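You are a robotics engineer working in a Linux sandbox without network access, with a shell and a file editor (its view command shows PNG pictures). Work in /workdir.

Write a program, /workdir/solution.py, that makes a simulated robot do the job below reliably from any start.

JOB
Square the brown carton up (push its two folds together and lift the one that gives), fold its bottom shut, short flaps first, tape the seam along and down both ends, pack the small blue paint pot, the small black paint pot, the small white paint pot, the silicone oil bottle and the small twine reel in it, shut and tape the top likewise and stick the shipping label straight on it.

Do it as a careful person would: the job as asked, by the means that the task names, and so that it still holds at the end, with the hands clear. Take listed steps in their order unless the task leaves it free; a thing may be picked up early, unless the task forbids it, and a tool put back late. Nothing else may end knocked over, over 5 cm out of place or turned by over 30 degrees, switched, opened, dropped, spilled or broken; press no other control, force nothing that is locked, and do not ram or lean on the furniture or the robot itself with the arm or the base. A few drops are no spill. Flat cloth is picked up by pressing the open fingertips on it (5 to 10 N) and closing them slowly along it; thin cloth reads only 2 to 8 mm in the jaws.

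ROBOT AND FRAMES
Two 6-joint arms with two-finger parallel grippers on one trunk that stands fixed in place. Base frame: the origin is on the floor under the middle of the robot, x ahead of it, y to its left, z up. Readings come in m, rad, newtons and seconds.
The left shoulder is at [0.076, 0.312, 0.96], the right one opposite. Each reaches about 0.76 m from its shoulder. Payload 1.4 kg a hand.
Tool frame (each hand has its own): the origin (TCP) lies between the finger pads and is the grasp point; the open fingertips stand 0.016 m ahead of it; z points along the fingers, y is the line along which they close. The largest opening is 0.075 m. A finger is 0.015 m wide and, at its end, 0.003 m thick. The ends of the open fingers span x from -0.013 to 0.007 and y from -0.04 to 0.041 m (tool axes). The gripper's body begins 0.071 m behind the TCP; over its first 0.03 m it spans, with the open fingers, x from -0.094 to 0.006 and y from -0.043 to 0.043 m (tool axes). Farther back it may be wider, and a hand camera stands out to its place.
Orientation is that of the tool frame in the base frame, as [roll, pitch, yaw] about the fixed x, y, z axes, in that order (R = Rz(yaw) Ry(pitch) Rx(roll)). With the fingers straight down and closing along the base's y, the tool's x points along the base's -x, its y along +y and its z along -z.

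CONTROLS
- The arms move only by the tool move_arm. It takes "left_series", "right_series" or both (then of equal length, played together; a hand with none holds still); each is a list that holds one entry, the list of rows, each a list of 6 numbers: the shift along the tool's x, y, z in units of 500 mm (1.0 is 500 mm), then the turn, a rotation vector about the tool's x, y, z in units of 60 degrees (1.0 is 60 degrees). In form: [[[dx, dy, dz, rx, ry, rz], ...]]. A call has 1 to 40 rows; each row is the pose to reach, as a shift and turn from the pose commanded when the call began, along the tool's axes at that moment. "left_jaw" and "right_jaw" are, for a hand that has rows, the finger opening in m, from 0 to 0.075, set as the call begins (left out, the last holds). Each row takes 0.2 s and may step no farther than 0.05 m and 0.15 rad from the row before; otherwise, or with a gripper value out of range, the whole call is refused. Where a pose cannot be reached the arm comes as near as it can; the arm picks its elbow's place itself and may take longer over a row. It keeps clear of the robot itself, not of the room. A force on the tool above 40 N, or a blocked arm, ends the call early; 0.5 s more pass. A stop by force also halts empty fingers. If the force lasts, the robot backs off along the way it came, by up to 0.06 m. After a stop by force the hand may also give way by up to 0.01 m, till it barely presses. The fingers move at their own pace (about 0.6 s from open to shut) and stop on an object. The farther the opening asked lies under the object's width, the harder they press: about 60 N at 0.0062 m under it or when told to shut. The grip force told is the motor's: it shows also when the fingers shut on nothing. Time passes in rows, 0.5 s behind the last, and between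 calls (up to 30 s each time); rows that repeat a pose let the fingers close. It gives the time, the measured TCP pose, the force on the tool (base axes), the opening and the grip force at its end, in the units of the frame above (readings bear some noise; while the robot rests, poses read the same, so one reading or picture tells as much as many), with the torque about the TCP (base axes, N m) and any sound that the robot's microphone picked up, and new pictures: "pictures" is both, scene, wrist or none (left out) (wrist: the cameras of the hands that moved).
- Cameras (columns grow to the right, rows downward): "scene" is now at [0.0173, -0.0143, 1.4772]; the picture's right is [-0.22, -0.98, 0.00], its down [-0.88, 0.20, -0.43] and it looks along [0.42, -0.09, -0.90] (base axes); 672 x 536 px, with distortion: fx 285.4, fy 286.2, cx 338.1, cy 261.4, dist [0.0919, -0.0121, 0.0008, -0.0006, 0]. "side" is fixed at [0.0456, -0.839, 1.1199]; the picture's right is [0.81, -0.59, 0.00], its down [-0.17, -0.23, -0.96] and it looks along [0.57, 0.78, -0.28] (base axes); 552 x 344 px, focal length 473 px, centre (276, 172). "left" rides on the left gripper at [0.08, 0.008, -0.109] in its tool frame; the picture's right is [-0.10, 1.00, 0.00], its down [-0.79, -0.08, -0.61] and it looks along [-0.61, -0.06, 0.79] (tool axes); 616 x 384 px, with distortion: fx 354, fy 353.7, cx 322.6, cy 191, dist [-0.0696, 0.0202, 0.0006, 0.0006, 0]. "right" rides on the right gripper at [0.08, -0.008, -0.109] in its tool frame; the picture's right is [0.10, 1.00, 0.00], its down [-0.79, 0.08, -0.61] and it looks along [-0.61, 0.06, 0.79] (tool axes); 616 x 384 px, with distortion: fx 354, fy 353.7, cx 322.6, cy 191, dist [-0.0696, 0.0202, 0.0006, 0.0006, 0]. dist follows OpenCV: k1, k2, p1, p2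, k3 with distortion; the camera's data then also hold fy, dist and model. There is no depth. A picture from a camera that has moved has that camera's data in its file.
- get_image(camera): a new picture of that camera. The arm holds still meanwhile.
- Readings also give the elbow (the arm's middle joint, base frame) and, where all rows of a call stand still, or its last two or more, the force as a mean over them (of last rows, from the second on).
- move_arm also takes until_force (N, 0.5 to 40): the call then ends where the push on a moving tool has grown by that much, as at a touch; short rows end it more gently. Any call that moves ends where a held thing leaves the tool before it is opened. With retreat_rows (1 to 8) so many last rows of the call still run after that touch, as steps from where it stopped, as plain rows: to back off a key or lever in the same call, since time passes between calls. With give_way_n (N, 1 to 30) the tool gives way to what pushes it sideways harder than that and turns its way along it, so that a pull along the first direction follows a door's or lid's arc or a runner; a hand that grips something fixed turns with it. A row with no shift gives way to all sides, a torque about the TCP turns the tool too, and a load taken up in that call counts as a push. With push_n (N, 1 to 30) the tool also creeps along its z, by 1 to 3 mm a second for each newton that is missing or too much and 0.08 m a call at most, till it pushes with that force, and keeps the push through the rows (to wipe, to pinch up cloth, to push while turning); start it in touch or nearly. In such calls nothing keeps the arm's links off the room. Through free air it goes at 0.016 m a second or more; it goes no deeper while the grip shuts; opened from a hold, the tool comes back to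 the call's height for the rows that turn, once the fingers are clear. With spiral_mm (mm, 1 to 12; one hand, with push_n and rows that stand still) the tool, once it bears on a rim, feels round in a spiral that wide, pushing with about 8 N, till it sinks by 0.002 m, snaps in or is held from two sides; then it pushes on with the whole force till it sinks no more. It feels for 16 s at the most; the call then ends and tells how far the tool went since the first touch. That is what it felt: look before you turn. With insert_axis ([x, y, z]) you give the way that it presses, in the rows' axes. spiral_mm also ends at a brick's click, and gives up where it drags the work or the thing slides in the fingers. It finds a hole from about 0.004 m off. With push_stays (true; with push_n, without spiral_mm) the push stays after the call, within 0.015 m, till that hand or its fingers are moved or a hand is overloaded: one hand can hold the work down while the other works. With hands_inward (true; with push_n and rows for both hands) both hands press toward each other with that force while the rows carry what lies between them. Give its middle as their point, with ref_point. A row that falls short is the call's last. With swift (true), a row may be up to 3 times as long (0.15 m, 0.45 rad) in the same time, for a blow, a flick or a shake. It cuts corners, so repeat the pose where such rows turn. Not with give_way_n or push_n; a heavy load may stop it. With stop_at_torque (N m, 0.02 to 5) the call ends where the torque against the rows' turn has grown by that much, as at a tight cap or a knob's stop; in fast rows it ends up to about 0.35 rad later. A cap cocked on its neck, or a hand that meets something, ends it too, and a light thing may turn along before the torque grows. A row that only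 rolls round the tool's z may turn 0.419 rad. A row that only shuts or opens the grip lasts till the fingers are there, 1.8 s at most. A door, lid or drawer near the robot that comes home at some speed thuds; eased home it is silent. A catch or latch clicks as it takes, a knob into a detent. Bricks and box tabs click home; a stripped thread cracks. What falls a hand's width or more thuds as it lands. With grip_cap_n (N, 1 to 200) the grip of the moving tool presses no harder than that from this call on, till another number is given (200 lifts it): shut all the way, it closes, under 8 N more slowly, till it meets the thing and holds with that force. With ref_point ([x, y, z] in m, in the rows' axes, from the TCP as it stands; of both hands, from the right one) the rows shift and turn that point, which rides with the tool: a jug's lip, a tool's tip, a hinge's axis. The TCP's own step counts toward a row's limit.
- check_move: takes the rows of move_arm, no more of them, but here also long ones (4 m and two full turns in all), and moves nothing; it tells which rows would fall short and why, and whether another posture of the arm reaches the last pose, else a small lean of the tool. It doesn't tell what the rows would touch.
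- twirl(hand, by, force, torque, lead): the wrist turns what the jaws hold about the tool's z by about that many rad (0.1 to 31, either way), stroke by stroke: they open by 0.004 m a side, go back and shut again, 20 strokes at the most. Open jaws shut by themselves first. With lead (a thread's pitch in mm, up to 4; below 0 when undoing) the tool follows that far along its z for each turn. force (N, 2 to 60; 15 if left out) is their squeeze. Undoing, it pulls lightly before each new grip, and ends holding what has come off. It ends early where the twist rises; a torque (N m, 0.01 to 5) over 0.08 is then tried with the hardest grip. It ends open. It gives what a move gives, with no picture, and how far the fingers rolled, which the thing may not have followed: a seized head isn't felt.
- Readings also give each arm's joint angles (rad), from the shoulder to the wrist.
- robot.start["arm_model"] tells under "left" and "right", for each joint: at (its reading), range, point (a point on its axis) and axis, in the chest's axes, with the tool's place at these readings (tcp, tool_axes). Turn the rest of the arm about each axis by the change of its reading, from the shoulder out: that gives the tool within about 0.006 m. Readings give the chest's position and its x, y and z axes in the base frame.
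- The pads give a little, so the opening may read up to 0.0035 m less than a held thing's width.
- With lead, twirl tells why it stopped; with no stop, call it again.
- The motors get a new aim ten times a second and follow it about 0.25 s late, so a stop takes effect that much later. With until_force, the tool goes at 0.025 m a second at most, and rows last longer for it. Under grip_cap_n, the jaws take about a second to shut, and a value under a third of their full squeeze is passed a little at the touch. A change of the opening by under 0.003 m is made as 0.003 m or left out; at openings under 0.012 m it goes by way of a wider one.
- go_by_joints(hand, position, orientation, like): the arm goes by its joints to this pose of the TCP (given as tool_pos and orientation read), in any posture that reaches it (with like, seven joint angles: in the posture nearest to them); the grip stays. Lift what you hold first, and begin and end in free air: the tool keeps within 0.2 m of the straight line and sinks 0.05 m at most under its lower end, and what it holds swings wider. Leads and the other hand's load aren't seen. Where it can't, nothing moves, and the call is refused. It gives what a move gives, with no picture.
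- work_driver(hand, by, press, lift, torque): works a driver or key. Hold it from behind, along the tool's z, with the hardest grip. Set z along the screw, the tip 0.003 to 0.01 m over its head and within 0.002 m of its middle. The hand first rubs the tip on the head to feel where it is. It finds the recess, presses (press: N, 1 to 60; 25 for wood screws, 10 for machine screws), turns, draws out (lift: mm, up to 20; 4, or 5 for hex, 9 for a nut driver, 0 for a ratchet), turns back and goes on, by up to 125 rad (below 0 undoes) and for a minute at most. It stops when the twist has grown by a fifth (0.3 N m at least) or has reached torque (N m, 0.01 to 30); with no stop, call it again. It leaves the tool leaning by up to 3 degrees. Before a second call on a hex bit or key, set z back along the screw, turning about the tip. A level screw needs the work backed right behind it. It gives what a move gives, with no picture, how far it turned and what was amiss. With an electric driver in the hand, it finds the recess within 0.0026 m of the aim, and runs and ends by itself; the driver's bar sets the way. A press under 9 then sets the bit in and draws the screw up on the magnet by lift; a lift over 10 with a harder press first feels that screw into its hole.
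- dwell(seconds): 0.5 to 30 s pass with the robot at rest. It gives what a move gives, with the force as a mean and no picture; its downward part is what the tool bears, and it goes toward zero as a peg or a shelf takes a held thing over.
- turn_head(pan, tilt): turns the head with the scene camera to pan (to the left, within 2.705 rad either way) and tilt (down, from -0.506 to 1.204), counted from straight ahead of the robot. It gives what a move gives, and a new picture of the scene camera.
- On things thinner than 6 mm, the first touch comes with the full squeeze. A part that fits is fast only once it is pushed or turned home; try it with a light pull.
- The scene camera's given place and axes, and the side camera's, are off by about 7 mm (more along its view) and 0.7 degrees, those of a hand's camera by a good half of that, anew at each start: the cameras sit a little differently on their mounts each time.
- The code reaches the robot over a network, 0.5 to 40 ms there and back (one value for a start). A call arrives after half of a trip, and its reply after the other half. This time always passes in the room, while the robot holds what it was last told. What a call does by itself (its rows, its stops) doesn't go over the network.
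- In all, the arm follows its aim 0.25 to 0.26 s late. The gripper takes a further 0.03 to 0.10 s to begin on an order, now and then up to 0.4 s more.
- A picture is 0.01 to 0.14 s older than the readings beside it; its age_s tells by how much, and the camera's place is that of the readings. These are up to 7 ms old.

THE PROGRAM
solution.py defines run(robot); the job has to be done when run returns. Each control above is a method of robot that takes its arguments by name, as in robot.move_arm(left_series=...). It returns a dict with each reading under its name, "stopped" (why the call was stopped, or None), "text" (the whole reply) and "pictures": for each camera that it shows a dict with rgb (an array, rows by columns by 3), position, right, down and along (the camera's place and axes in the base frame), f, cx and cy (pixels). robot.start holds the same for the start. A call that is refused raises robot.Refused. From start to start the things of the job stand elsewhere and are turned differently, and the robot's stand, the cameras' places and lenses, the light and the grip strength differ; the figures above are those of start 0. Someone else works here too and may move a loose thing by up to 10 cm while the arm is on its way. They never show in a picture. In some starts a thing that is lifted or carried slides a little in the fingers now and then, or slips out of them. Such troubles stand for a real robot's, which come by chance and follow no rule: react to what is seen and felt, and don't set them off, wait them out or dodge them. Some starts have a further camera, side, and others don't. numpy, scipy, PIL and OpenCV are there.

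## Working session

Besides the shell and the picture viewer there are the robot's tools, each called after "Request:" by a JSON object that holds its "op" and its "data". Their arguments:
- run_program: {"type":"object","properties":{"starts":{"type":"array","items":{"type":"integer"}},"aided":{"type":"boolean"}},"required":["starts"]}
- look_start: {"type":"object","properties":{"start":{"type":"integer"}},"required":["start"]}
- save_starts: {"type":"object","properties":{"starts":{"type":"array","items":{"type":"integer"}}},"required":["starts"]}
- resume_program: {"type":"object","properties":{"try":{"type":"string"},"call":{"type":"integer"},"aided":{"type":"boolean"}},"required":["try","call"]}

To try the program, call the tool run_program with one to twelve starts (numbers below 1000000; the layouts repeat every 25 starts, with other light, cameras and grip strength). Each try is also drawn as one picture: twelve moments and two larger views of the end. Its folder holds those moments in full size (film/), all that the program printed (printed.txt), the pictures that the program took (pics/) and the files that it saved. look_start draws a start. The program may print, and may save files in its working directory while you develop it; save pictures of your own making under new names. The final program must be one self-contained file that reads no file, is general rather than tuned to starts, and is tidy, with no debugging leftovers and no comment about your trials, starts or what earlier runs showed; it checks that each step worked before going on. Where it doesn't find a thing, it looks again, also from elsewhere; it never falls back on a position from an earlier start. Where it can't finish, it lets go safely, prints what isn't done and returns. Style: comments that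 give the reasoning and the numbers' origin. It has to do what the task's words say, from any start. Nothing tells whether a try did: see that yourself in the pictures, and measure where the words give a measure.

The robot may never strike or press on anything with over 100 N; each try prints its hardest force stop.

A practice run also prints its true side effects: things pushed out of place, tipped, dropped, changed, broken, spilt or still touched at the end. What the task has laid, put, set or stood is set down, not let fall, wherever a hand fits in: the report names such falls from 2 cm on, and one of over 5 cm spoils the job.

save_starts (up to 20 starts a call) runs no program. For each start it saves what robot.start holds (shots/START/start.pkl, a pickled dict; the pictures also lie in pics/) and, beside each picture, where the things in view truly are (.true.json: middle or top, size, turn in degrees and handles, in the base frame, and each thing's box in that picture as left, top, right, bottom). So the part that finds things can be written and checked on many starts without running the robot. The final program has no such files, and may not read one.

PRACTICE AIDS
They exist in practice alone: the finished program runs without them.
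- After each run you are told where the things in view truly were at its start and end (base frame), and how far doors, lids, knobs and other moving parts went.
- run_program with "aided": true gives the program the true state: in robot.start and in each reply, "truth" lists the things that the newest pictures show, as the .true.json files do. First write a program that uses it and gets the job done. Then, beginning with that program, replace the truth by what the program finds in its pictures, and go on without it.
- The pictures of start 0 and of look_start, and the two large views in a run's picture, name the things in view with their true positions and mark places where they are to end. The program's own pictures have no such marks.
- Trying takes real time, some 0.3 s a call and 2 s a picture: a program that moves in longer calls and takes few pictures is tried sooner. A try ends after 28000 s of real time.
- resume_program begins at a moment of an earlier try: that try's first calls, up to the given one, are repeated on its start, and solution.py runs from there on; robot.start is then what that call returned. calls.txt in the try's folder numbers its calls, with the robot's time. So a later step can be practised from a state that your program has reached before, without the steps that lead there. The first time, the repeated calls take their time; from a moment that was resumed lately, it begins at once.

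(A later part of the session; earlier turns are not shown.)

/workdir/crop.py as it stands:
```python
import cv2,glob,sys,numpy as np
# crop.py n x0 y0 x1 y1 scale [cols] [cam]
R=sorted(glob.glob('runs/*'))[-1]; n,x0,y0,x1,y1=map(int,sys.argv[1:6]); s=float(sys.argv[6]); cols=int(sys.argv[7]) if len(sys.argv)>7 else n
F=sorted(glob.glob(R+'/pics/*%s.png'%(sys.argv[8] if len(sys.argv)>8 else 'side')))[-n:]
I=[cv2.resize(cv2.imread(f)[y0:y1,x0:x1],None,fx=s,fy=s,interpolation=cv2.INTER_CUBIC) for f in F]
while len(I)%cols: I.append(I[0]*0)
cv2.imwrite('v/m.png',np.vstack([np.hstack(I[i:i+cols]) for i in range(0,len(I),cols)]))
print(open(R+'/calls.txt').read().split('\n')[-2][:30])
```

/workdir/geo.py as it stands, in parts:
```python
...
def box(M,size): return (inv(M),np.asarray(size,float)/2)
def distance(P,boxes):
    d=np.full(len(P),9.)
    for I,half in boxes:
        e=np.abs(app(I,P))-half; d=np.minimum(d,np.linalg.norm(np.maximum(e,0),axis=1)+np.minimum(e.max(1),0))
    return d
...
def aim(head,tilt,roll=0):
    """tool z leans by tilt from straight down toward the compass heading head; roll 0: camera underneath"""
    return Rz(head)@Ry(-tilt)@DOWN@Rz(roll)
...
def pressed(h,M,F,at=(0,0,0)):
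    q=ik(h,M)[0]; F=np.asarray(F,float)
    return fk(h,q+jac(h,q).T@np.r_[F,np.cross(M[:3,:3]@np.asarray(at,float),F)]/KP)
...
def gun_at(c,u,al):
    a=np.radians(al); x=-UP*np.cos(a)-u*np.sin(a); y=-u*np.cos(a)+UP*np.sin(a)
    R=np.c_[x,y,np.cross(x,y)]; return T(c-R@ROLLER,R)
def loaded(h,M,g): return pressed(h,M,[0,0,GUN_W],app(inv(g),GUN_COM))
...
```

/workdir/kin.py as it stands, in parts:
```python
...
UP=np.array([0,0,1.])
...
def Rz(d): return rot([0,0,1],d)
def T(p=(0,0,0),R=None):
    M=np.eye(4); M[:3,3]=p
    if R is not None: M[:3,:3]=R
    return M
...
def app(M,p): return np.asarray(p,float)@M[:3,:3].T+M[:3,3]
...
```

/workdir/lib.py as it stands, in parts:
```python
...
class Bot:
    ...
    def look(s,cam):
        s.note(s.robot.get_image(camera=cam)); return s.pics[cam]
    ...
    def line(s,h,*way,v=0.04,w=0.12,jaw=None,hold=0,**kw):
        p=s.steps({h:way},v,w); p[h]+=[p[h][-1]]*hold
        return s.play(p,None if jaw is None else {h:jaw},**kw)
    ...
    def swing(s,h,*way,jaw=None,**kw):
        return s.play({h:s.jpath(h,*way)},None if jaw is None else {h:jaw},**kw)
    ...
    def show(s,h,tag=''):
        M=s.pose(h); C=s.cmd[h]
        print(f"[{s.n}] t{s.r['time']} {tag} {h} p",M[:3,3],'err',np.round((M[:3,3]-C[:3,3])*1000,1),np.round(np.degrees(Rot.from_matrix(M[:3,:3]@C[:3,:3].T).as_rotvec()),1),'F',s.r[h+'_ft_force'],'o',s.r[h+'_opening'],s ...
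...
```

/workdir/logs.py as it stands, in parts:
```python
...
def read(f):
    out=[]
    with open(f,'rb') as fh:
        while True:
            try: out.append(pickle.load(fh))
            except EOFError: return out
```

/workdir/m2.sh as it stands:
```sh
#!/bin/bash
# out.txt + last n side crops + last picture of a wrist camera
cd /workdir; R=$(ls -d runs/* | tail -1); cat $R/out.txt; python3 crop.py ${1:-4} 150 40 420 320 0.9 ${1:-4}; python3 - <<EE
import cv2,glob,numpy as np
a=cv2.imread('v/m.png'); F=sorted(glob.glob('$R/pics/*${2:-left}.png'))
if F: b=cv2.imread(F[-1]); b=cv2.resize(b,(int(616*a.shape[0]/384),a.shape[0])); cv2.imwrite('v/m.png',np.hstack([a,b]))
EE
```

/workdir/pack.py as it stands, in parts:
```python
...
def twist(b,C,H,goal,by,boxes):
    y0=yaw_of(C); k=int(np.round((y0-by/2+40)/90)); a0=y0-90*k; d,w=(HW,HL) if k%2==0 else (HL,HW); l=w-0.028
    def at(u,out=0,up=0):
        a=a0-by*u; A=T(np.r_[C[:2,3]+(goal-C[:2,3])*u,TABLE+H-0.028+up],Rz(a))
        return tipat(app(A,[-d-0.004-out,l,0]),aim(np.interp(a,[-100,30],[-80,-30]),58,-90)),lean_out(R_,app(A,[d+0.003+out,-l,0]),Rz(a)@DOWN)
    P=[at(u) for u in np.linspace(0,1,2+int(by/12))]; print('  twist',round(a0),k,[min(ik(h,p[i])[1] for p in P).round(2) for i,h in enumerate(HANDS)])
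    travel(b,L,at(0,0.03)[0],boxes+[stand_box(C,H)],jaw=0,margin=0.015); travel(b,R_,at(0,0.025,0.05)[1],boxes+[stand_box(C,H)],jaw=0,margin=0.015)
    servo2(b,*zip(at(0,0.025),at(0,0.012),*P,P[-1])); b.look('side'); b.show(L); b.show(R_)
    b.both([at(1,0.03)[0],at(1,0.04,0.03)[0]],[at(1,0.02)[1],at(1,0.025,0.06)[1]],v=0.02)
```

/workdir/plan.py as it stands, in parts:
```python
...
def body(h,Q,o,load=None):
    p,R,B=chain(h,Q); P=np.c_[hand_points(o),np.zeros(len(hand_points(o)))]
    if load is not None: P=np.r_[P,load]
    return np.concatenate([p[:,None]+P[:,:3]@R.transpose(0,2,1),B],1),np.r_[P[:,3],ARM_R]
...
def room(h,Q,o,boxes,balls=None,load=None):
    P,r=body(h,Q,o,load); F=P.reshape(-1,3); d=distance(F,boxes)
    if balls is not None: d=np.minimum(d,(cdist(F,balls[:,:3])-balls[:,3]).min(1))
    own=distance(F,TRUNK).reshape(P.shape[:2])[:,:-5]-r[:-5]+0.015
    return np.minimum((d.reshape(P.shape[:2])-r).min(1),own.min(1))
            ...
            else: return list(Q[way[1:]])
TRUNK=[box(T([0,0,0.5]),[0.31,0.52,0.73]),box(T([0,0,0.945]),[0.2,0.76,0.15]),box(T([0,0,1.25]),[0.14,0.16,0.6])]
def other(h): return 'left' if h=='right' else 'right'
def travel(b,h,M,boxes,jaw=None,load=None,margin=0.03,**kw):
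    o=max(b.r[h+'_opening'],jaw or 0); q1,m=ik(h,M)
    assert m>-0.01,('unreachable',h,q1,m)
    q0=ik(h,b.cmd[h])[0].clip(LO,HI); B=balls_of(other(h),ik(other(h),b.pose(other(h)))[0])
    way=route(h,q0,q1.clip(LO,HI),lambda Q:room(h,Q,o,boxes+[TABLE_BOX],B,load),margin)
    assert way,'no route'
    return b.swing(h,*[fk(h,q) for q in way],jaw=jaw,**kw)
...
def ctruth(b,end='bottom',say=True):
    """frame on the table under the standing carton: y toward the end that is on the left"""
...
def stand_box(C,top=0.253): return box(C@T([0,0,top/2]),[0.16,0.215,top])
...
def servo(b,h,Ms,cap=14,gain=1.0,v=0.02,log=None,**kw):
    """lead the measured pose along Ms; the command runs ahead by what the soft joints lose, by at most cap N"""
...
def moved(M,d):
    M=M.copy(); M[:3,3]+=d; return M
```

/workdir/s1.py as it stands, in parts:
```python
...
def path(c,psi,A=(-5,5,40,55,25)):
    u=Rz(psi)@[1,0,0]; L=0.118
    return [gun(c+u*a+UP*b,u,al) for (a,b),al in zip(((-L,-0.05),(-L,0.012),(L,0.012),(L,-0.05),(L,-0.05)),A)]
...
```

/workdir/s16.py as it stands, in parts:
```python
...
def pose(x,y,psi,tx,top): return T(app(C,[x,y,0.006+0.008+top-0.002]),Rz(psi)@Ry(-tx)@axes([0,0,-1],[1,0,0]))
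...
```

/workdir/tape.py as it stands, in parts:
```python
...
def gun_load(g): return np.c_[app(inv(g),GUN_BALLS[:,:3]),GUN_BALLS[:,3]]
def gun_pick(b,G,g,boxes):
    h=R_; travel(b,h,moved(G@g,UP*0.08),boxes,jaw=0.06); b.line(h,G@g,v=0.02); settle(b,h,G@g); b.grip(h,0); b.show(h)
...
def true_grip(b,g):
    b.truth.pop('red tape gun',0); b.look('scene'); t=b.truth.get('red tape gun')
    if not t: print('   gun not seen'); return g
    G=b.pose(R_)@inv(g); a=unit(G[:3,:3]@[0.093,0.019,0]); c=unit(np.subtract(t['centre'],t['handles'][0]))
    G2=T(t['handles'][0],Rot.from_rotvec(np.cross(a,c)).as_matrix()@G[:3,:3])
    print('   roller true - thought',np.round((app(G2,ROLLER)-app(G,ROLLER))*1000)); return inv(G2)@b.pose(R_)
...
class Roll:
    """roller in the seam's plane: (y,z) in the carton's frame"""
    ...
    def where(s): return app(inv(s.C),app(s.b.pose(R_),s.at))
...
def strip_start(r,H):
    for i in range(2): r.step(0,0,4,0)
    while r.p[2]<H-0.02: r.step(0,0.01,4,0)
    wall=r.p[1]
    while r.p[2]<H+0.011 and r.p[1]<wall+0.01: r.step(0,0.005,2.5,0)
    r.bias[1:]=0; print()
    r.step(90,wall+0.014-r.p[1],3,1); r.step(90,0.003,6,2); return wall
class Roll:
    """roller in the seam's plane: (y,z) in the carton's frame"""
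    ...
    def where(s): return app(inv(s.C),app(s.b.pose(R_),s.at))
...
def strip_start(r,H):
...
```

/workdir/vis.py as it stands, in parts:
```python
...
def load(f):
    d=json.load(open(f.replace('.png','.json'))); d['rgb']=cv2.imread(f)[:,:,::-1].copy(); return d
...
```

View /workdir/v/m.png

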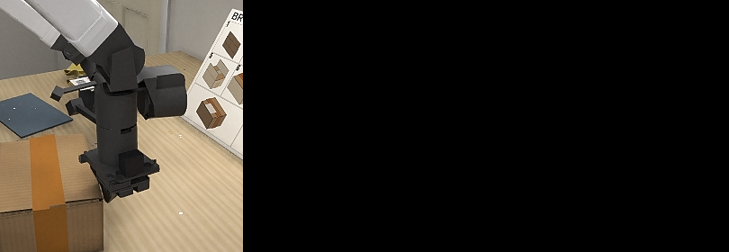

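```bash
cd /workdir && cat > solution.py <<'E'
import sys; sys.path.insert(0,'/workdir')
from pack import *
import re
def run(robot):
    sys.stdout=open('out.txt','w',buffering=1)
    b=Bot(robot); rg=np.random.default_rng(1); out=[]
    def ask(h,M):
        D=inv(b.cmd[h])@M; row=[float(x) for x in np.r_[D[:3,3]/0.5,Rot.from_matrix(D[:3,:3]).as_rotvec()/(np.pi/3)]]
        return robot.check_move(**{h+'_series':[[row]]})['text']
    b.swing(R_,T([0.3,-0.62,1.1],aim(-45,70)))
    for h in HANDS:
        if h==R_: b.swing(L,T([0.3,0.62,1.1],aim(45,70))); b.swing(R_,T([0.42,-0.25,0.98],aim(0,30)))
        else: b.swing(L,T([0.42,0.0,1.0],aim(-35,45)))
        n=0
        while n<170:
            if h==L: M=T([rg.uniform(0.24,0.45),rg.uniform(-0.3,0.1),rg.uniform(0.76,1.0)],aim(rg.uniform(-80,10),rg.uniform(10,85),rg.uniform(-115,115)))
            else: M=T([rg.uniform(0.2,0.42),rg.uniform(-0.5,0.05),rg.uniform(0.76,1.1)],aim(rg.uniform(-40,60),rg.uniform(0,85),rg.uniform(-115,115)))
            q,m=ik(h,M)
            if m<0.05: continue
            P,r=body(h,q,0.075); own=(distance(P[0],TRUNK)-r)[:-5].min()
            if not -0.04<own<0.07: continue
            n+=1; out.append((h,M,q,own,ask(h,M)))
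    pickle.dump(out,open('body.pkl','wb')); print(out[0][-1],out[5][-1])
E
```

```text
(no output)
```

Request:
{"op": "run_program", "data": {"starts": [15]}}

```text
start 15: the program ran to its end; ended at 15 s after 344 calls; force stops 0; side effects: none; picture: runs/061_start15/film.png
truly, at the start (base frame, m): brown carton middle [0.475, -0.122, 0.742], turned -90.0 degrees; small blue paint pot middle [0.383, 0.095, 0.776], turned 95.0 degrees; brown carton inside top [0.43, -0.122, 0.821], turned -90.0 degrees; small black paint pot middle [0.366, 0.171, 0.776], turned 103.0 degrees; small white paint pot middle [0.349, 0.247, 0.776], turned 111.0 degrees; silicone oil bottle middle [0.454, 0.144, 0.783], turned 103.0 degrees; small twine reel middle [0.434, 0.232, 0.772], turned -77.0 degrees; shipping label middle [0.589, 0.14, 0.815], turned -90.0 degrees; brown carton left bottom flap middle [0.389, -0.094, 0.748], turned to 0.0 degrees (shut 90.0, open 0.0); brown carton front bottom flap middle [0.385, -0.122, 0.742], turned to 0.0 degrees (shut 90.0, open 0.0); brown carton left wall middle [0.475, -0.094, 0.748], turned to 2.0 degrees (shut 90.0, open 0.0); brown carton back bottom flap middle [0.385, -0.277, 0.751], turned to 0.0 degrees (shut 90.0, open 0.0); brown carton right bottom flap middle [0.389, -0.305, 0.744], turned to -0.0 degrees (shut 90.0, open 0.0); brown carton back wall middle [0.475, -0.277, 0.751], turned to 178.0 degrees (shut 90.0, open 0.0); brown carton right wall middle [0.475, -0.305, 0.744], turned to 2.0 degrees (shut 90.0, open 0.0); brown carton left top flap middle [0.561, -0.094, 0.748], turned to 0.0 degrees (shut 90.0, open 0.0)
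truly, at the end (base frame, m): brown carton middle [0.475, -0.122, 0.742], turned -90.0 degrees; small blue paint pot middle [0.383, 0.095, 0.776], turned 95.0 degrees; brown carton inside top [0.43, -0.122, 0.821], turned -90.0 degrees; small black paint pot middle [0.366, 0.171, 0.776], turned 103.0 degrees; small white paint pot middle [0.349, 0.247, 0.776], turned 111.0 degrees; silicone oil bottle middle [0.454, 0.144, 0.783], turned 103.0 degrees; small twine reel middle [0.434, 0.232, 0.772], turned -77.0 degrees; shipping label middle [0.589, 0.14, 0.815], turned -90.0 degrees; brown carton back bottom flap middle [0.385, -0.277, 0.751], turned to 0.0 degrees (shut 90.0, open 0.0); brown carton back wall middle [0.475, -0.277, 0.751], turned to 178.0 degrees (shut 90.0, open 0.0); brown carton right bottom flap middle [0.389, -0.305, 0.744], turned to -0.0 degrees (shut 90.0, open 0.0); brown carton right wall middle [0.475, -0.305, 0.744], turned to 2.0 degrees (shut 90.0, open 0.0); brown carton front bottom flap middle [0.385, -0.122, 0.742], turned to 0.0 degrees (shut 90.0, open 0.0); brown carton back top flap middle [0.565, -0.277, 0.751], turned to 0.0 degrees (shut 90.0, open 0.0); brown carton left bottom flap middle [0.389, -0.094, 0.748], turned to 0.0 degrees (shut 90.0, open 0.0); brown carton right top flap middle [0.561, -0.305, 0.744], turned to -0.0 degrees (shut 90.0, open 0.0)
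truly, parts that move: brown carton left bottom flap turns from 90 (shut) to 0 (open) degrees: 0 at the start, 0 to 0 on the way, 0 at the end; brown carton front bottom flap turns from 90 (shut) to 0 (open) degrees: 0 at the start, 0 to 0 on the way, 0 at the end; brown carton left wall turns from 90 (shut) to 0 (open) degrees: 2 at the start, 2 to 2 on the way, 2 at the end; brown carton back bottom flap turns from 90 (shut) to 0 (open) degrees: 0 at the start, 0 to 0 on the way, 0 at the end; brown carton right bottom flap turns from 90 (shut) to 0 (open) degrees: -0 at the start, -0 to -0 on the way, -0 at the end; brown carton back wall turns from 90 (shut) to 0 (open) degrees: 178 at the start, 178 to 178 on the way, 178 at the end; brown carton right wall turns from 90 (shut) to 0 (open) degrees: 2 at the start, 2 to 2 on the way, 2 at the end; brown carton left top flap turns from 90 (shut) to 0 (open) degrees: 0 at the start, 0 to 0 on the way, 0 at the end
```

```bash
cd /workdir && R=$(ls -d runs/* | tail -1); cut -c1-600 $R/out.txt; cp $R/body.pkl . ; python3 - <<'E'
import pickle,re,collections,numpy as np
from pack import *
D=pickle.load(open('body.pkl','rb'))
print(collections.Counter(re.sub(r'[-\d.]+','#',d[-1])[:110] for d in D).most_common(6))
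for h in HANDS:
    o=np.array([d[3] for d in D if d[0]==h]); bad=np.array(['body' in d[-1] for d in D if d[0]==h])
    print(h,[(round(a*1000),int(bad[(o>=a)&(o<a+0.01)].sum()),int(((o>=a)&(o<a+0.01)).sum())) for a in np.arange(-0.04,0.07,0.01)])
E
```

```text
every row is in reach every row is in reach
[('every row is in reach', 298), ("left hand would fall short: row # (row #: the arm would meet the robot's body; short by # m and # rad; no clea", 21), ("right hand would fall short: row # (row #: the arm would meet the robot's body; short by # m and # rad; no cle", 19), ("left hand would fall short: row # (row #: the arm would meet the robot's body; short by # m and # rad; another", 2)]
left [(-40, 3, 3), (-30, 5, 7), (-20, 5, 12), (-10, 7, 16), (0, 3, 15), (10, 0, 19), (20, 0, 14), (30, 0, 20), (40, 0, 24), (50, 0, 24), (60, 0, 16), (70, 0, 0)]
right [(-40, 3, 6), (-30, 3, 9), (-20, 5, 9), (-10, 4, 11), (0, 3, 19), (10, 1, 18), (20, 0, 18), (30, 0, 24), (40, 0, 24), (50, 0, 15), (60, 0, 17), (70, 0, 0)]
```

```bash
cd /workdir && cat > s23.py <<'E'
import pickle
from pack import *
from scipy.optimize import differential_evolution as de
D=pickle.load(open('body.pkl','rb')); bad=np.array(['body' in d[-1] for d in D])
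B=[body(d[0],d[2],0.075) for d in D]; P=np.array([x[0][0] for x in B]); r=B[0][1]
keep=np.ones(len(r),bool); keep[-2:]=False
P=P[:,keep]; r=r[keep]
for d,p in list(zip(D,P)):
    o=(distance(p,TRUNK)-r)
    if 'body' in d[-1] and d[3]>-0.008: i=o[:-3].argmin(); print(d[0],round(d[3],3),i-len(r),p[i].round(2),re.findall('short by ([\d.]+)',d[-1])[:1]) if (re:=__import__('re')) else 0
def own(v):
    bx=[box(T([0,0,v[2]/2]),[2*v[0]-2*v[3],2*v[1]-2*v[3],v[2]-2*v[3]]),box(T([0,0,v[6]/2]),[2*v[4]-2*v[3],2*v[5]-2*v[3],v[6]-2*v[3]])]
    return (distance(P.reshape(-1,3),bx).reshape(P.shape[:2])-r-v[3])[:,:-3].min(1)
def f(v):
    o=own(v); return np.log1p(np.exp(np.where(bad,o,-o)/0.004)).sum()
res=de(f,[(0.1,0.2),(0.1,0.4),(0.7,1.0),(0,0.08),(0.08,0.2),(0.09,0.45),(0.9,1.3)],popsize=8,maxiter=40,seed=0,polish=False)
o=own(res.x); print(res.x.round(3),res.fun,np.sort(o[bad])[-5:],np.sort(o[~bad])[:5])
E
python3 s23.py
```

```text
left -0.006 -106 [ 0.13 -0.04  0.86] ['0.007']
left -0.007 -10 [ 0.15 -0.    0.85] ['0.005']
left -0.008 -4 [0.11 0.06 1.1 ] ['0.041']
left -0.007 -10 [ 0.15 -0.06  0.83] ['0.027']
left 0.005 -9 [ 0.16 -0.2   0.81] ['0.012']
left 0.003 -10 [ 0.16 -0.16  0.81] ['0.015']
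left 0.004 -16 [ 0.16 -0.1   0.84] ['0.013']
left -0.008 -16 [ 0.15 -0.13  0.84] ['0.031']
right 0.017 -9 [ 0.12 -0.37  0.87] ['0.023']
right -0.003 -6 [ 0.1  -0.38  1.06] ['0.011']
right 0.01 -16 [ 0.11 -0.27  0.94] ['0.012']
right 0.008 -13 [ 0.13 -0.26  0.87] ['0.009']
right 0.003 -16 [ 0.1  -0.35  0.91] ['0.013']
[0.159 0.378 0.865 0.021 0.08  0.415 1.   ] 48.1922380755178 [0.006 0.007 0.011 0.023 0.029] [-0.013 -0.011 -0.009 -0.006 -0.005]/workdir/s23.py:10: SyntaxWarning: invalid escape sequence '\d'
  if 'body' in d[-1] and d[3]>-0.008: i=o[:-3].argmin(); print(d[0],round(d[3],3),i-len(r),p[i].round(2),re.findall('short by ([\d.]+)',d[-1])[:1]) if (re:=__import__('re')) else 0
```

```bash
cd /workdir && python3 - <<'E'
s=open('plan.py').read()
s=s.replace("TRUNK=[box(T([0,0,0.5]),[0.31,0.52,0.73]),box(T([0,0,0.945]),[0.2,0.76,0.15])","TRUNK=[box(T([0,0,0.5]),[0.316,0.75,0.73]),box(T([0,0,0.945]),[0.18,0.82,0.15])").replace("-r[:-5]+0.015","-r[:-5]+0.003")
open('plan.py','w').write(s)
s=open('pack.py').read()
s=s.replace("l=w-0.028","l=w-0.032; c=[C[:2,3]]; U=np.linspace(0,1,2+int(by/12))\n    for u in U[1:]: n=Rz(a0-by*u)[:2,0]; c.append(c[-1]+n*np.clip(n@(goal-c[-1]),-0.008,0.008))")
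s=s.replace("np.r_[C[:2,3]+(goal-C[:2,3])*u,","np.r_[c[int(round(u*(len(U)-1)))],").replace("aim(np.interp(a,[-100,30],[-80,-30]),58,-90)","aim(np.interp(a,[-100,30],[-68,-45]),52,90)")
open('pack.py','w').write(s)
E
cp runs/060_start15/solution.py .; python3 dry.py 059_start15 810 0.46,-0.25,-85 2>&1 | tail -5; grep twist /tmp/dry/out.txt
```

```text
    ~~~~~~^^^^^^^^^^^^^^^^^^^^^^^^^^^^^^^^^^^^^^^^^^^^^^^^^^^^^^^^^^^^^
  File "/workdir/plan.py", line 54, in travel
    assert way,'no route'
           ^^^
AssertionError: no route
  twist 24 0 [np.float64(0.28), np.float64(0.11)]
```

Request:
{"op": "resume_program", "data": {"try": "runs/059_start15", "call": 836, "aided": true}}

```text
start 15: the program crashed; ended at 810 s after 0 calls; force stops 0; side effects: none; picture: runs/062_start15/film.png
truly, at the start (base frame, m): brown carton middle [0.475, -0.122, 0.742], turned -90.0 degrees; small blue paint pot middle [0.383, 0.095, 0.776], turned 95.0 degrees; brown carton inside top [0.43, -0.122, 0.821], turned -90.0 degrees; small black paint pot middle [0.366, 0.171, 0.776], turned 103.0 degrees; small white paint pot middle [0.349, 0.247, 0.776], turned 111.0 degrees; silicone oil bottle middle [0.454, 0.144, 0.783], turned 103.0 degrees; small twine reel middle [0.434, 0.232, 0.772], turned -77.0 degrees; shipping label middle [0.589, 0.14, 0.815], turned -90.0 degrees; brown carton left bottom flap middle [0.389, -0.094, 0.748], turned to 0.0 degrees (shut 90.0, open 0.0); brown carton front bottom flap middle [0.385, -0.122, 0.742], turned to 0.0 degrees (shut 90.0, open 0.0); brown carton left wall middle [0.475, -0.094, 0.748], turned to 2.0 degrees (shut 90.0, open 0.0); brown carton back bottom flap middle [0.385, -0.277, 0.751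], turned to 0.0 degrees (shut 90.0, open 0.0); brown carton right bottom flap middle [0.389, -0.305, 0.744], turned to -0.0 degrees (shut 90.0, open 0.0); brown carton back wall middle [0.475, -0.277, 0.751], turned to 178.0 degrees (shut 90.0, open 0.0); brown carton right wall middle [0.475, -0.305, 0.744], turned to 2.0 degrees (shut 90.0, open 0.0); brown carton left top flap middle [0.561, -0.094, 0.748], turned to 0.0 degrees (shut 90.0, open 0.0)
truly, at the end (base frame, m): brown carton middle [0.512, -0.256, 0.792], turned -66.0 degrees; shipping label middle [0.589, 0.14, 0.815], turned -90.0 degrees; brown carton front top flap middle [0.476, -0.271, 0.843], turned to 90.1 degrees (shut 90.0, open 0.0); brown carton back top flap middle [0.406, -0.31, 0.843], turned to 90.1 degrees (shut 90.0, open 0.0); brown carton right top flap middle [0.467, -0.353, 0.839], turned to 89.8 degrees (shut 90.0, open 0.0); brown carton left top flap middle [0.415, -0.228, 0.831], turned to 102.4 degrees (shut 90.0, open 0.0); brown carton back wall middle [0.37, -0.326, 0.793], turned to 92.5 degrees (shut 90.0, open 0.0); brown carton right wall middle [0.485, -0.388, 0.792], turned to 87.5 degrees (shut 90.0, open 0.0); brown carton left wall middle [0.398, -0.193, 0.792], turned to 87.5 degrees (shut 90.0, open 0.0); brown carton front bottom flap middle [0.476, -0.272, 0.742], turned to 89.9 degrees (shut 90.0, open 0.0); brown carton left bottom flap middle [0.415, -0.228, 0.746], turned to 89.7 degrees (shut 90.0, open 0.0); brown carton back bottom flap middle [0.406, -0.31, 0.742], turned to 89.9 degrees (shut 90.0, open 0.0); order board middle [0.407, 0.18, 0.743], turned 102.0 degrees; red tape gun middle [0.43, -0.568, 0.769], turned 19.0 degrees; label feeder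 middle [0.615, 0.14, 0.777], turned -90.0 degrees; yellow towel middle [0.685, 0.336, 0.762], its own corners [[0.629, 0.38, 0.741], [0.591, 0.296, 0.768], [0.617, 0.269, 0.741], [0.825, 0.274, 0.743]], 28% lying open
truly, parts that move: brown carton left bottom flap turns from 90 (shut) to 0 (open) degrees: 0 at the start, 0 to 89.7 on the way, 89.7 at the end; brown carton front bottom flap turns from 90 (shut) to 0 (open) degrees: 0 at the start, 0 to 89.9 on the way, 89.9 at the end; brown carton left wall turns from 90 (shut) to 0 (open) degrees: 2 at the start, 2 to 87.5 on the way, 87.5 at the end; brown carton back bottom flap turns from 90 (shut) to 0 (open) degrees: 0 at the start, 0 to 89.9 on the way, 89.9 at the end; brown carton right bottom flap turns from 90 (shut) to 0 (open) degrees: -0 at the start, -0 to -0 on the way, -0 at the end; brown carton back wall turns from 90 (shut) to 0 (open) degrees: 178 at the start, 92.5 to 178 on the way, 92.5 at the end; brown carton right wall turns from 90 (shut) to 0 (open) degrees: 2 at the start, 2 to 87.5 on the way, 87.5 at the end; brown carton left top flap turns from 90 (shut) to 0 (open) degrees: 0 at the start, 0 to 102.4 on the way, 102.4 at the end
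Traceback (most recent call last):
  File "solution.py", line 7, in run
    twist(b,C,H,goal,109,boxes); C=ctruth(b,end)
    ~~~~~^^^^^^^^^^^^^^^^^^^^^^
  File "/workdir/pack.py", line 41, in twist
    travel(b,L,at(0,0.03)[0],boxes+[stand_box(C,H)],jaw=0,margin=0.015); travel(b,R_,at(0,0.025,0.05)[1],boxes+[stand_box(C,H)],jaw=0,margin=0.015)
    ~~~~~~^^^^^^^^^^^^^^^^^^^^^^^^^^^^^^^^^^^^^^^^^^^^^^^^^^^^^^^^^^^^^
  File "/workdir/plan.py", line 54, in travel
    assert way,'no route'
           ^^^
AssertionError: no route
```

```bash
cd /workdir && ./m2.sh 3 none
```

```text
restored from /workdir/runs/059_start15/log.pkl
  twist 24 0 [np.float64(0.28), np.float64(0.11)]Traceback (most recent call last):
  File "/workdir/crop.py", line 7, in <module>
    cv2.imwrite('v/m.png',np.vstack([np.hstack(I[i:i+cols]) for i in range(0,len(I),cols)]))
                          ~~~~~~~~~^^^^^^^^^^^^^^^^^^^^^^^^^^^^^^^^^^^^^^^^^^^^^^^^^^^^^^^^
    return _nx.concatenate(arrs, 0, dtype=dtype, casting=casting)
           ~~~~~~~~~~~~~~~^^^^^^^^^^^^^^^^^^^^^^^^^^^^^^^^^^^^^^^
ValueError: need at least one array to concatenate
```

View /workdir/v/m.png

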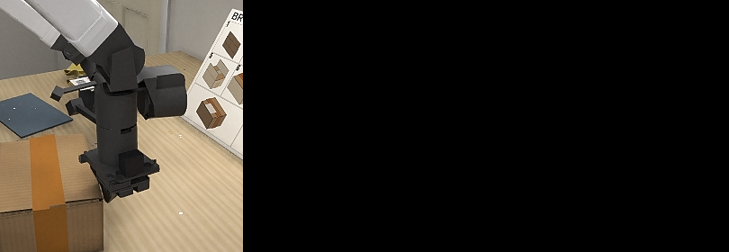

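```bash
cd /workdir && sed -n '816,824p' runs/059_start15/calls.txt | cut -c1-40; python3 - <<'E'
s=open('pack.py').read()
a="travel(b,L,at(0,0.03)[0],boxes+[stand_box(C,H)],jaw=0,margin=0.015)"; c="travel(b,R_,at(0,0.025,0.05)[1],boxes+[stand_box(C,H)],jaw=0,margin=0.015)"
s=s.replace(a+"; "+c,c+"; "+a); open('pack.py','w').write(s)
s=open('solution.py').read().replace("T([0.442,-0.29,0.74],Rz(24))","T([0.466,-0.253,0.74],Rz(6))").replace("109","91"); open('solution.py','w').write(s)
E
python3 dry.py 059_start15 794 0.46,-0.25,-85 2>&1 | tail -3; grep twist /tmp/dry/out.txt
```

```text
816 789.5 s move_arm
817 791.5 s move_arm
818 792.8 s move_arm
819 793.7 s move_arm
820 793.7 s get_image
821 797.4 s move_arm
822 798.4 s move_arm
823 799.1 s move_arm
824 799.8 s move_arm
dry ok
  twist 6 0 [np.float64(0.24), np.float64(0.15)]
  twist 5 -1 [np.float64(0.25), np.float64(0.1)]
```

Request:
{"op": "resume_program", "data": {"try": "runs/059_start15", "call": 820, "aided": true}}

```text
start 15: the program crashed; ended at 827 s after 23 calls; force stops 0; side effects: pk carton back top is still touched; picture: runs/063_start15/film.png
truly, at the start (base frame, m): brown carton middle [0.475, -0.122, 0.742], turned -90.0 degrees; small blue paint pot middle [0.383, 0.095, 0.776], turned 95.0 degrees; brown carton inside top [0.43, -0.122, 0.821], turned -90.0 degrees; small black paint pot middle [0.366, 0.171, 0.776], turned 103.0 degrees; small white paint pot middle [0.349, 0.247, 0.776], turned 111.0 degrees; silicone oil bottle middle [0.454, 0.144, 0.783], turned 103.0 degrees; small twine reel middle [0.434, 0.232, 0.772], turned -77.0 degrees; shipping label middle [0.589, 0.14, 0.815], turned -90.0 degrees; brown carton left bottom flap middle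 [0.389, -0.094, 0.748], turned to 0.0 degrees (shut 90.0, open 0.0); brown carton front bottom flap middle [0.385, -0.122, 0.742], turned to 0.0 degrees (shut 90.0, open 0.0); brown carton left wall middle [0.475, -0.094, 0.748], turned to 2.0 degrees (shut 90.0, open 0.0); brown carton back bottom flap middle [0.385, -0.277, 0.751], turned to 0.0 degrees (shut 90.0, open 0.0); brown carton right bottom flap middle [0.389, -0.305, 0.744], turned to -0.0 degrees (shut 90.0, open 0.0); brown carton back wall middle [0.475, -0.277, 0.751], turned to 178.0 degrees (shut 90.0, open 0.0); brown carton right wall middle [0.475, -0.305, 0.744], turned to 2.0 degrees (shut 90.0, open 0.0); brown carton left top flap middle [0.561, -0.094, 0.748], turned to 0.0 degrees (shut 90.0, open 0.0)
truly, at the end (base frame, m): brown carton middle [0.424, -0.308, 0.793], turned -157.0 degrees; shipping label middle [0.589, 0.14, 0.815], turned -90.0 degrees; brown carton back top flap middle [0.37, -0.201, 0.843], turned to 90.0 degrees (shut 90.0, open 0.0); brown carton right top flap middle [0.327, -0.262, 0.839], turned to 89.7 degrees (shut 90.0, open 0.0); brown carton back wall middle [0.355, -0.165, 0.792], turned to 92.5 degrees (shut 90.0, open 0.0); brown carton right wall middle [0.291, -0.279, 0.792], turned to 87.5 degrees (shut 90.0, open 0.0); brown carton front top flap middle [0.408, -0.272, 0.843], turned to 90.0 degrees (shut 90.0, open 0.0); brown carton back bottom flap middle [0.37, -0.201, 0.742], turned to 89.9 degrees (shut 90.0, open 0.0); brown carton left wall middle [0.487, -0.194, 0.793], turned to 87.5 degrees (shut 90.0, open 0.0); brown carton left top flap middle [0.452, -0.211, 0.831], turned to 101.9 degrees (shut 90.0, open 0.0); brown carton front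 bottom flap middle [0.408, -0.272, 0.742], turned to 89.9 degrees (shut 90.0, open 0.0); brown carton left bottom flap middle [0.452, -0.211, 0.746], turned to 89.7 degrees (shut 90.0, open 0.0); carton leaflet middle [0.855, -0.21, 0.873], turned -90.0 degrees; red tape gun middle [0.43, -0.568, 0.769], turned 19.0 degrees; label feeder middle [0.615, 0.14, 0.777], turned -90.0 degrees; order board middle [0.407, 0.18, 0.743], turned 102.0 degrees
truly, parts that move: brown carton left bottom flap turns from 90 (shut) to 0 (open) degrees: 0 at the start, 0 to 89.7 on the way, 89.7 at the end; brown carton front bottom flap turns from 90 (shut) to 0 (open) degrees: 0 at the start, 0 to 89.9 on the way, 89.9 at the end; brown carton left wall turns from 90 (shut) to 0 (open) degrees: 2 at the start, 2 to 87.5 on the way, 87.5 at the end; brown carton back bottom flap turns from 90 (shut) to 0 (open) degrees: 0 at the start, 0 to 89.9 on the way, 89.9 at the end; brown carton right bottom flap turns from 90 (shut) to 0 (open) degrees: -0 at the start, -0 to -0 on the way, -0 at the end; brown carton back wall turns from 90 (shut) to 0 (open) degrees: 178 at the start, 92.5 to 178 on the way, 92.5 at the end; brown carton right wall turns from 90 (shut) to 0 (open) degrees: 2 at the start, 2 to 87.5 on the way, 87.5 at the end; brown carton left top flap turns from 90 (shut) to 0 (open) degrees: 0 at the start, 0 to 102.5 on the way, 101.9 at the end
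Traceback (most recent call last):
  File "solution.py", line 8, in run
    twist(b,C,H,goal,(yaw_of(C)-5)%180,boxes); C=ctruth(b,end); b.look('side')
    ~~~~~^^^^^^^^^^^^^^^^^^^^^^^^^^^^^^^^^^^^
  File "/workdir/pack.py", line 42, in twist
    servo2(b,*zip(at(0,0.025),at(0,0.012),*P,P[-1])); b.look('side'); b.show(L); b.show(R_)
    ~~~~~~^^^^^^^^^^^^^^^^^^^^^^^^^^^^^^^^^^^^^^^^^^
  File "/workdir/pack.py", line 33, in servo2
    b.both(*P,v=0.015)
    ~~~~~~^^^^^^^^^^^^
  File "/workdir/lib.py", line 65, in both
    return s.play(s.steps({'left':L,'right':R},v,w),jaws,**kw)
           ~~~~~~^^^^^^^^^^^^^^^^^^^^^^^^^^^^^^^^^^^^^^^^^^^^^
  File "/workdir/lib.py", line 48, in play
    if s.shorts>4: raise RuntimeError('short')
                   ^^^^^^^^^^^^^^^^^^^^^^^^^^^
RuntimeError: short
```

```bash
cd /workdir && ./m2.sh 3 none
```

```text
restored from /workdir/runs/059_start15/log.pkl
  twist 6 0 [np.float64(0.24), np.float64(0.15)]
[14] t816.0  left p [ 0.505 -0.13   0.823] err [0.2 2.  6.9] [-0.2 -0.4  1. ] F [-1.6, 1.5, 0.9] o 0.0 27.3 
[14] t816.0  right p [ 0.373 -0.324  0.83 ] err [ 5.9 -5.2  1.7] [-0.9 -0.9 -0.8] F [1.4, -2.5, 0.5] o 0.0 38.8 
   C [ 0.427 -0.229  0.839] -79 bb=89.9 fb=89.9 lb=89.7 bt=90.0 ft=90.1 lt=101.9 rt=89.8 lw=87.5 rw=87.5
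  twist 11 -1 [np.float64(0.24), np.float64(0.11)]
  SHORT left row 13 (row 13: the arm would meet the robot's body; short by 0.006 m and 0.035 rad)
  SHORT left row 1 (row 1: the arm would meet the robot's body; short by 0.012 m and 0.035 rad)
  SHORT left row 1 (row 1: the arm would meet the robot's body; short by 0.012 m and 0.035 rad)
  SHORT left row 1 (row 1: the arm would meet the robot's body; short by 0.012 m and 0.035 rad)
  SHORT left row 1 (row 1: the arm would meet the robot's body; short by 0.012 m and 0.035 rad)
843 827.1 s move_arm
```

View /workdir/v/m.png

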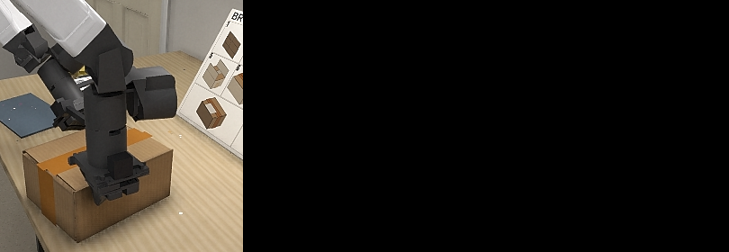

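```bash
cd /workdir && python3 - <<'E'
s=open('pack.py').read()
s=s.replace("[d+0.003+out,-l,0]","[d+0.011+out,-l,0]").replace("travel(b,L,at(0,0.03)[0]","travel(b,L,at(0,0.015,0.045)[0]").replace("zip(at(0,0.025),at(0,0.012),","zip(at(0,0.02),at(0,0.01),")
s+='''
def half_strip(b,H,end,G,boxes):
    h=R_; C=ctruth(b,end); boxes=boxes+[stand_box(C,H)]
    M=T(app(C,[0,0.075,H+0.003]),C[:3,:3]@aim(-68,37))@T(-HEEL)
    travel(b,h,moved(G@GG,UP*0.08),boxes,jaw=0.06)
    travel(b,L,moved(M,UP*0.03),boxes,jaw=0.045,margin=0.015); servo(b,L,[moved(M,UP*0.01),M]); b.line(L,pressed(L,b.pose(L),-UP*8,HEEL),v=0.01); b.show(L)
    gun_pick(b,G,GG,boxes); b.line(h,loaded(h,moved(G@GG,UP*0.12),GG),v=0.02)
    C=ctruth(b,end); u=C[:3,1]; A=lambda y,z,al,g:gun_at(app(C,[0,y,z]),u,al)@g
    travel(b,h,loaded(h,A(-0.16,H+0.01,0,GG),GG),boxes,load=gun_load(GG),margin=0.02); servo(b,h,[A(-0.16,H+0.01,0,GG)]*2,cap=12); g=true_grip(b,GG); b.look('left')
    servo(b,h,[A(-0.13,H-0.056,0,g)]*2,cap=12); b.look('left'); r=Roll(b,C,g); wall=strip_start(r,H); b.look('left')
    for y in np.arange(wall+0.036,wall+0.065,0.012): r.to(y,r.p[2],90,6,2)
    print(); ctruth(b,end); b.look('left'); b.look('side')
    M=b.pose(L); b.line(L,M,moved(M,[0,0.07,0.015]),v=0.02); b.swing(L,T([0.36,0.25,0.9],aim(-30,45)))
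    for y in np.arange(y+0.015,0.04,0.015): r.to(y,r.p[2],90,6,np.interp(y,[-0.05,0.04],[2,15]))
    print(); p=r.p; b.line(h,loaded(h,A(p[1],p[2]+0.03,15,g),g),v=0.015); b.look('side'); b.line(h,loaded(h,A(p[1],p[2]+0.08,10,g),g)); b.look('side'); ctruth(b,end)
'''
open('pack.py','w').write(s)
s=open('solution.py').read().replace("goal=np.array([0.46,-0.23])","goal=np.array([0.485,-0.22])").replace("twist(b,C,H,goal,(yaw","twist(b,C,H,np.array([0.46,-0.225]),(yaw")
s+="    half_strip(b,H,end,T([0.347,-0.615,0.769],Rz(23)),boxes[:1])\n"
open('solution.py','w').write(s)
E
python3 dry.py 059_start15 794 0.48,-0.22,-85,0.46,-0.225,5 2>&1 | tail -3; grep twist /tmp/dry/out.txt
```

```text
    if np.abs(e).max()>0.04: raise RuntimeError('roller lost')
                             ^^^^^^^^^^^^^^^^^^^^^^^^^^^^^^^^^
RuntimeError: roller lost
  twist 6 0 [np.float64(0.22), np.float64(0.12)]
  twist 5 -1 [np.float64(0.21), np.float64(0.12)]
```

Request:
{"op": "resume_program", "data": {"try": "runs/059_start15", "call": 820, "aided": true}}

```text
start 15: the program crashed; ended at 830 s after 23 calls; force stops 1, the hardest at 40 N; side effects: pk carton back top is still touched; picture: runs/064_start15/film.png
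truly, at the start (base frame, m): brown carton middle [0.475, -0.122, 0.742], turned -90.0 degrees; small blue paint pot middle [0.383, 0.095, 0.776], turned 95.0 degrees; brown carton inside top [0.43, -0.122, 0.821], turned -90.0 degrees; small black paint pot middle [0.366, 0.171, 0.776], turned 103.0 degrees; small white paint pot middle [0.349, 0.247, 0.776], turned 111.0 degrees; silicone oil bottle middle [0.454, 0.144, 0.783], turned 103.0 degrees; small twine reel middle [0.434, 0.232, 0.772], turned -77.0 degrees; shipping label middle [0.589, 0.14, 0.815], turned -90.0 degrees; brown carton left bottom flap middle [0.389, -0.094, 0.748], turned to 0.0 degrees (shut 90.0, open 0.0); brown carton front bottom flap middle [0.385, -0.122, 0.742], turned to 0.0 degrees (shut 90.0, open 0.0); brown carton left wall middle [0.475, -0.094, 0.748], turned to 2.0 degrees (shut 90.0, open 0.0); brown carton back bottom flap middle [0.385, -0.277, 0.751], turned to 0.0 degrees (shut 90.0, open 0.0); brown carton right bottom flap middle [0.389, -0.305, 0.744], turned to -0.0 degrees (shut 90.0, open 0.0); brown carton back wall middle [0.475, -0.277, 0.751], turned to 178.0 degrees (shut 90.0, open 0.0); brown carton right wall middle [0.475, -0.305, 0.744], turned to 2.0 degrees (shut 90.0, open 0.0); brown carton left top flap middle [0.561, -0.094, 0.748], turned to 0.0 degrees (shut 90.0, open 0.0)
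truly, at the end (base frame, m): brown carton middle [0.359, -0.361, 0.795], turned -130.0 degrees; brown carton inside top [0.3, -0.31, 0.748], turned -130.0 degrees; shipping label middle [0.589, 0.14, 0.815], turned -90.0 degrees; brown carton left top flap middle [0.34, -0.262, 0.832], turned to 102.6 degrees (shut 90.0, open 0.0); brown carton left wall middle [0.365, -0.231, 0.795], turned to 87.5 degrees (shut 90.0, open 0.0); brown carton back top flap middle [0.262, -0.29, 0.842], turned to 90.1 degrees (shut 90.0, open 0.0); brown carton left bottom flap middle [0.343, -0.262, 0.747], turned to 89.7 degrees (shut 90.0, open 0.0); brown carton back wall middle [0.234, -0.265, 0.79], turned to 92.5 degrees (shut 90.0, open 0.0); brown carton front top flap middle [0.327, -0.336, 0.844], turned to 90.0 degrees (shut 90.0, open 0.0); brown carton back bottom flap middle [0.266, -0.29, 0.741], turned to 90.0 degrees (shut 90.0, open 0.0); brown carton front bottom flap middle [0.331, -0.336, 0.743], turned to 90.0 degrees (shut 90.0, open 0.0); brown carton right top flap middle [0.25, -0.364, 0.838], turned to 89.8 degrees (shut 90.0, open 0.0); brown carton right wall middle [0.228, -0.395, 0.79], turned to 87.5 degrees (shut 90.0, open 0.0); carton leaflet middle [0.855, -0.21, 0.873], turned -90.0 degrees; label feeder middle [0.615, 0.14, 0.777], turned -90.0 degrees; red tape gun middle [0.43, -0.568, 0.769], turned 19.0 degrees
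truly, parts that move: brown carton left bottom flap turns from 90 (shut) to 0 (open) degrees: 0 at the start, 0 to 89.8 on the way, 89.7 at the end; brown carton front bottom flap turns from 90 (shut) to 0 (open) degrees: 0 at the start, 0 to 90.1 on the way, 90 at the end; brown carton left wall turns from 90 (shut) to 0 (open) degrees: 2 at the start, 2 to 87.5 on the way, 87.5 at the end; brown carton back bottom flap turns from 90 (shut) to 0 (open) degrees: 0 at the start, 0 to 90 on the way, 90 at the end; brown carton right bottom flap turns from 90 (shut) to 0 (open) degrees: -0 at the start, -0 to -0 on the way, -0 at the end; brown carton back wall turns from 90 (shut) to 0 (open) degrees: 178 at the start, 92.5 to 178 on the way, 92.5 at the end; brown carton right wall turns from 90 (shut) to 0 (open) degrees: 2 at the start, 2 to 87.5 on the way, 87.5 at the end; brown carton left top flap turns from 90 (shut) to 0 (open) degrees: 0 at the start, 0 to 102.7 on the way, 102.6 at the end
Traceback (most recent call last):
  File "solution.py", line 8, in run
    twist(b,C,H,np.array([0.46,-0.225]),(yaw_of(C)-5)%180,boxes); C=ctruth(b,end); b.look('side')
    ~~~~~^^^^^^^^^^^^^^^^^^^^^^^^^^^^^^^^^^^^^^^^^^^^^^^^^^^^^^^
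  File "/workdir/pack.py", line 42, in twist
    servo2(b,*zip(at(0,0.02),at(0,0.01),*P,P[-1])); b.look('side'); b.show(L); b.show(R_)
    ~~~~~~^^^^^^^^^^^^^^^^^^^^^^^^^^^^^^^^^^^^^^^^
  File "/workdir/pack.py", line 33, in servo2
    b.both(*P,v=0.015)
    ~~~~~~^^^^^^^^^^^^
  File "/workdir/lib.py", line 65, in both
    return s.play(s.steps({'left':L,'right':R},v,w),jaws,**kw)
           ~~~~~~^^^^^^^^^^^^^^^^^^^^^^^^^^^^^^^^^^^^^^^^^^^^^
  File "/workdir/lib.py", line 48, in play
    if s.shorts>4: raise RuntimeError('short')
                   ^^^^^^^^^^^^^^^^^^^^^^^^^^^
RuntimeError: short
```

```bash
cd /workdir && ./m2.sh 6 none; python3 - <<'E'
import cv2,glob,numpy as np
R=sorted(glob.glob('/workdir/runs/*'))[-1]; a=cv2.imread('/workdir/v/m.png'); F=sorted(glob.glob(R+'/pics/*left.png'))
if F:
    b=np.hstack([cv2.imread(f)[:250,100:520] for f in F]); b=cv2.resize(b,(a.shape[1],int(b.shape[0]*a.shape[1]/b.shape[1]))); cv2.imwrite('/workdir/v/m.png',np.vstack([a,b]))
E
```

```text
restored from /workdir/runs/059_start15/log.pkl
  twist 6 0 [np.float64(0.22), np.float64(0.12)]
  STOP stopped in row 3 (left hand): the arm was blocked (hand on something outside); the commanded po
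  STOP stopped in row 5 (left hand): the force on the tool passed its limit at 40 N (the readings are 
[14] t818.4  left p [ 0.527 -0.126  0.852] err [15.1 -8.9 48.5] [-5.  -4.2  0.4] F [-1.5, 4.1, 7.7] o 0.0 0.1 
[14] t818.4  right p [ 0.386 -0.326  0.829] err [ -1.8 -16.2  -3.9] [-3.2  0.8 -0.4] F [0.9, -3.6, 0.9] o 0.0 38.9 
   C [ 0.422 -0.204  0.839] -59 bb=90.0 fb=90.0 lb=89.7 bt=90.1 ft=90.1 lt=102.6 rt=89.8 lw=87.5 rw=87.5
  twist 31 -1 [np.float64(0.21), np.float64(0.11)]
  SHORT left row 9 (row 9: the arm would meet the other arm; short by 0.004 m and 0.0 rad)
  SHORT left row 4 (row 4: the arm would meet the robot's body; short by 0.013 m and 0.017 rad)
  SHORT left row 1 (row 1: the arm would meet the robot's body; short by 0.012 m and 0.017 rad)
  SHORT left row 1 (row 1: the arm would meet the robot's body; short by 0.015 m and 0.035 rad)
  SHORT left row 1 (row 1: the arm would meet the robot's body; short by 0.012 m and 0.017 rad)
843 829.8 s move_arm
```

View /workdir/v/m.png

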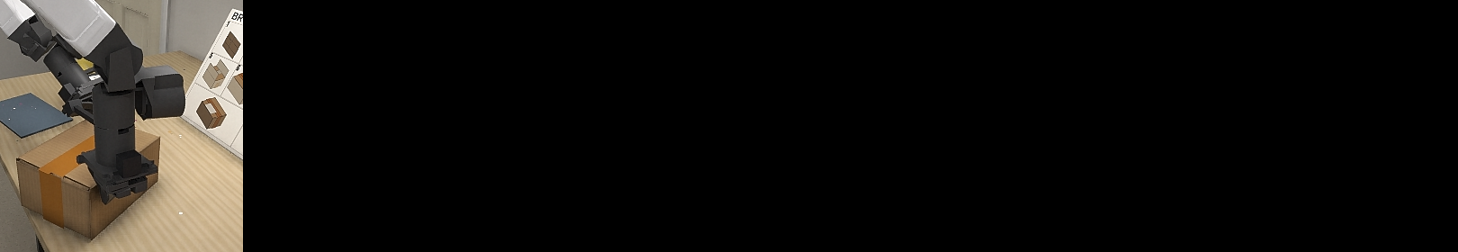

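```bash
cd /workdir && python3 - <<'E'
s=open('pack.py').read()
s=s.replace("travel(b,L,at(0,0.015,0.045)[0]","travel(b,L,at(0,0.035)[0]").replace("zip(at(0,0.02),at(0,0.01),","zip(at(0,0.03),at(0,0.012),")
open('pack.py','w').write(s)
s=open('solution.py').read().replace(",91,",",112,").replace("0.485,-0.22","0.48,-0.225")
open('solution.py','w').write(s)
E
python3 dry.py 059_start15 794 0.47,-0.22,78,0.46,-0.225,5 2>&1 | tail -1; grep twist /tmp/dry/out.txt
```

```text
RuntimeError: roller lost
  twist 6 0 [np.float64(0.18), np.float64(0.12)]
  twist -12 1 [np.float64(0.21), np.float64(0.11)]
```

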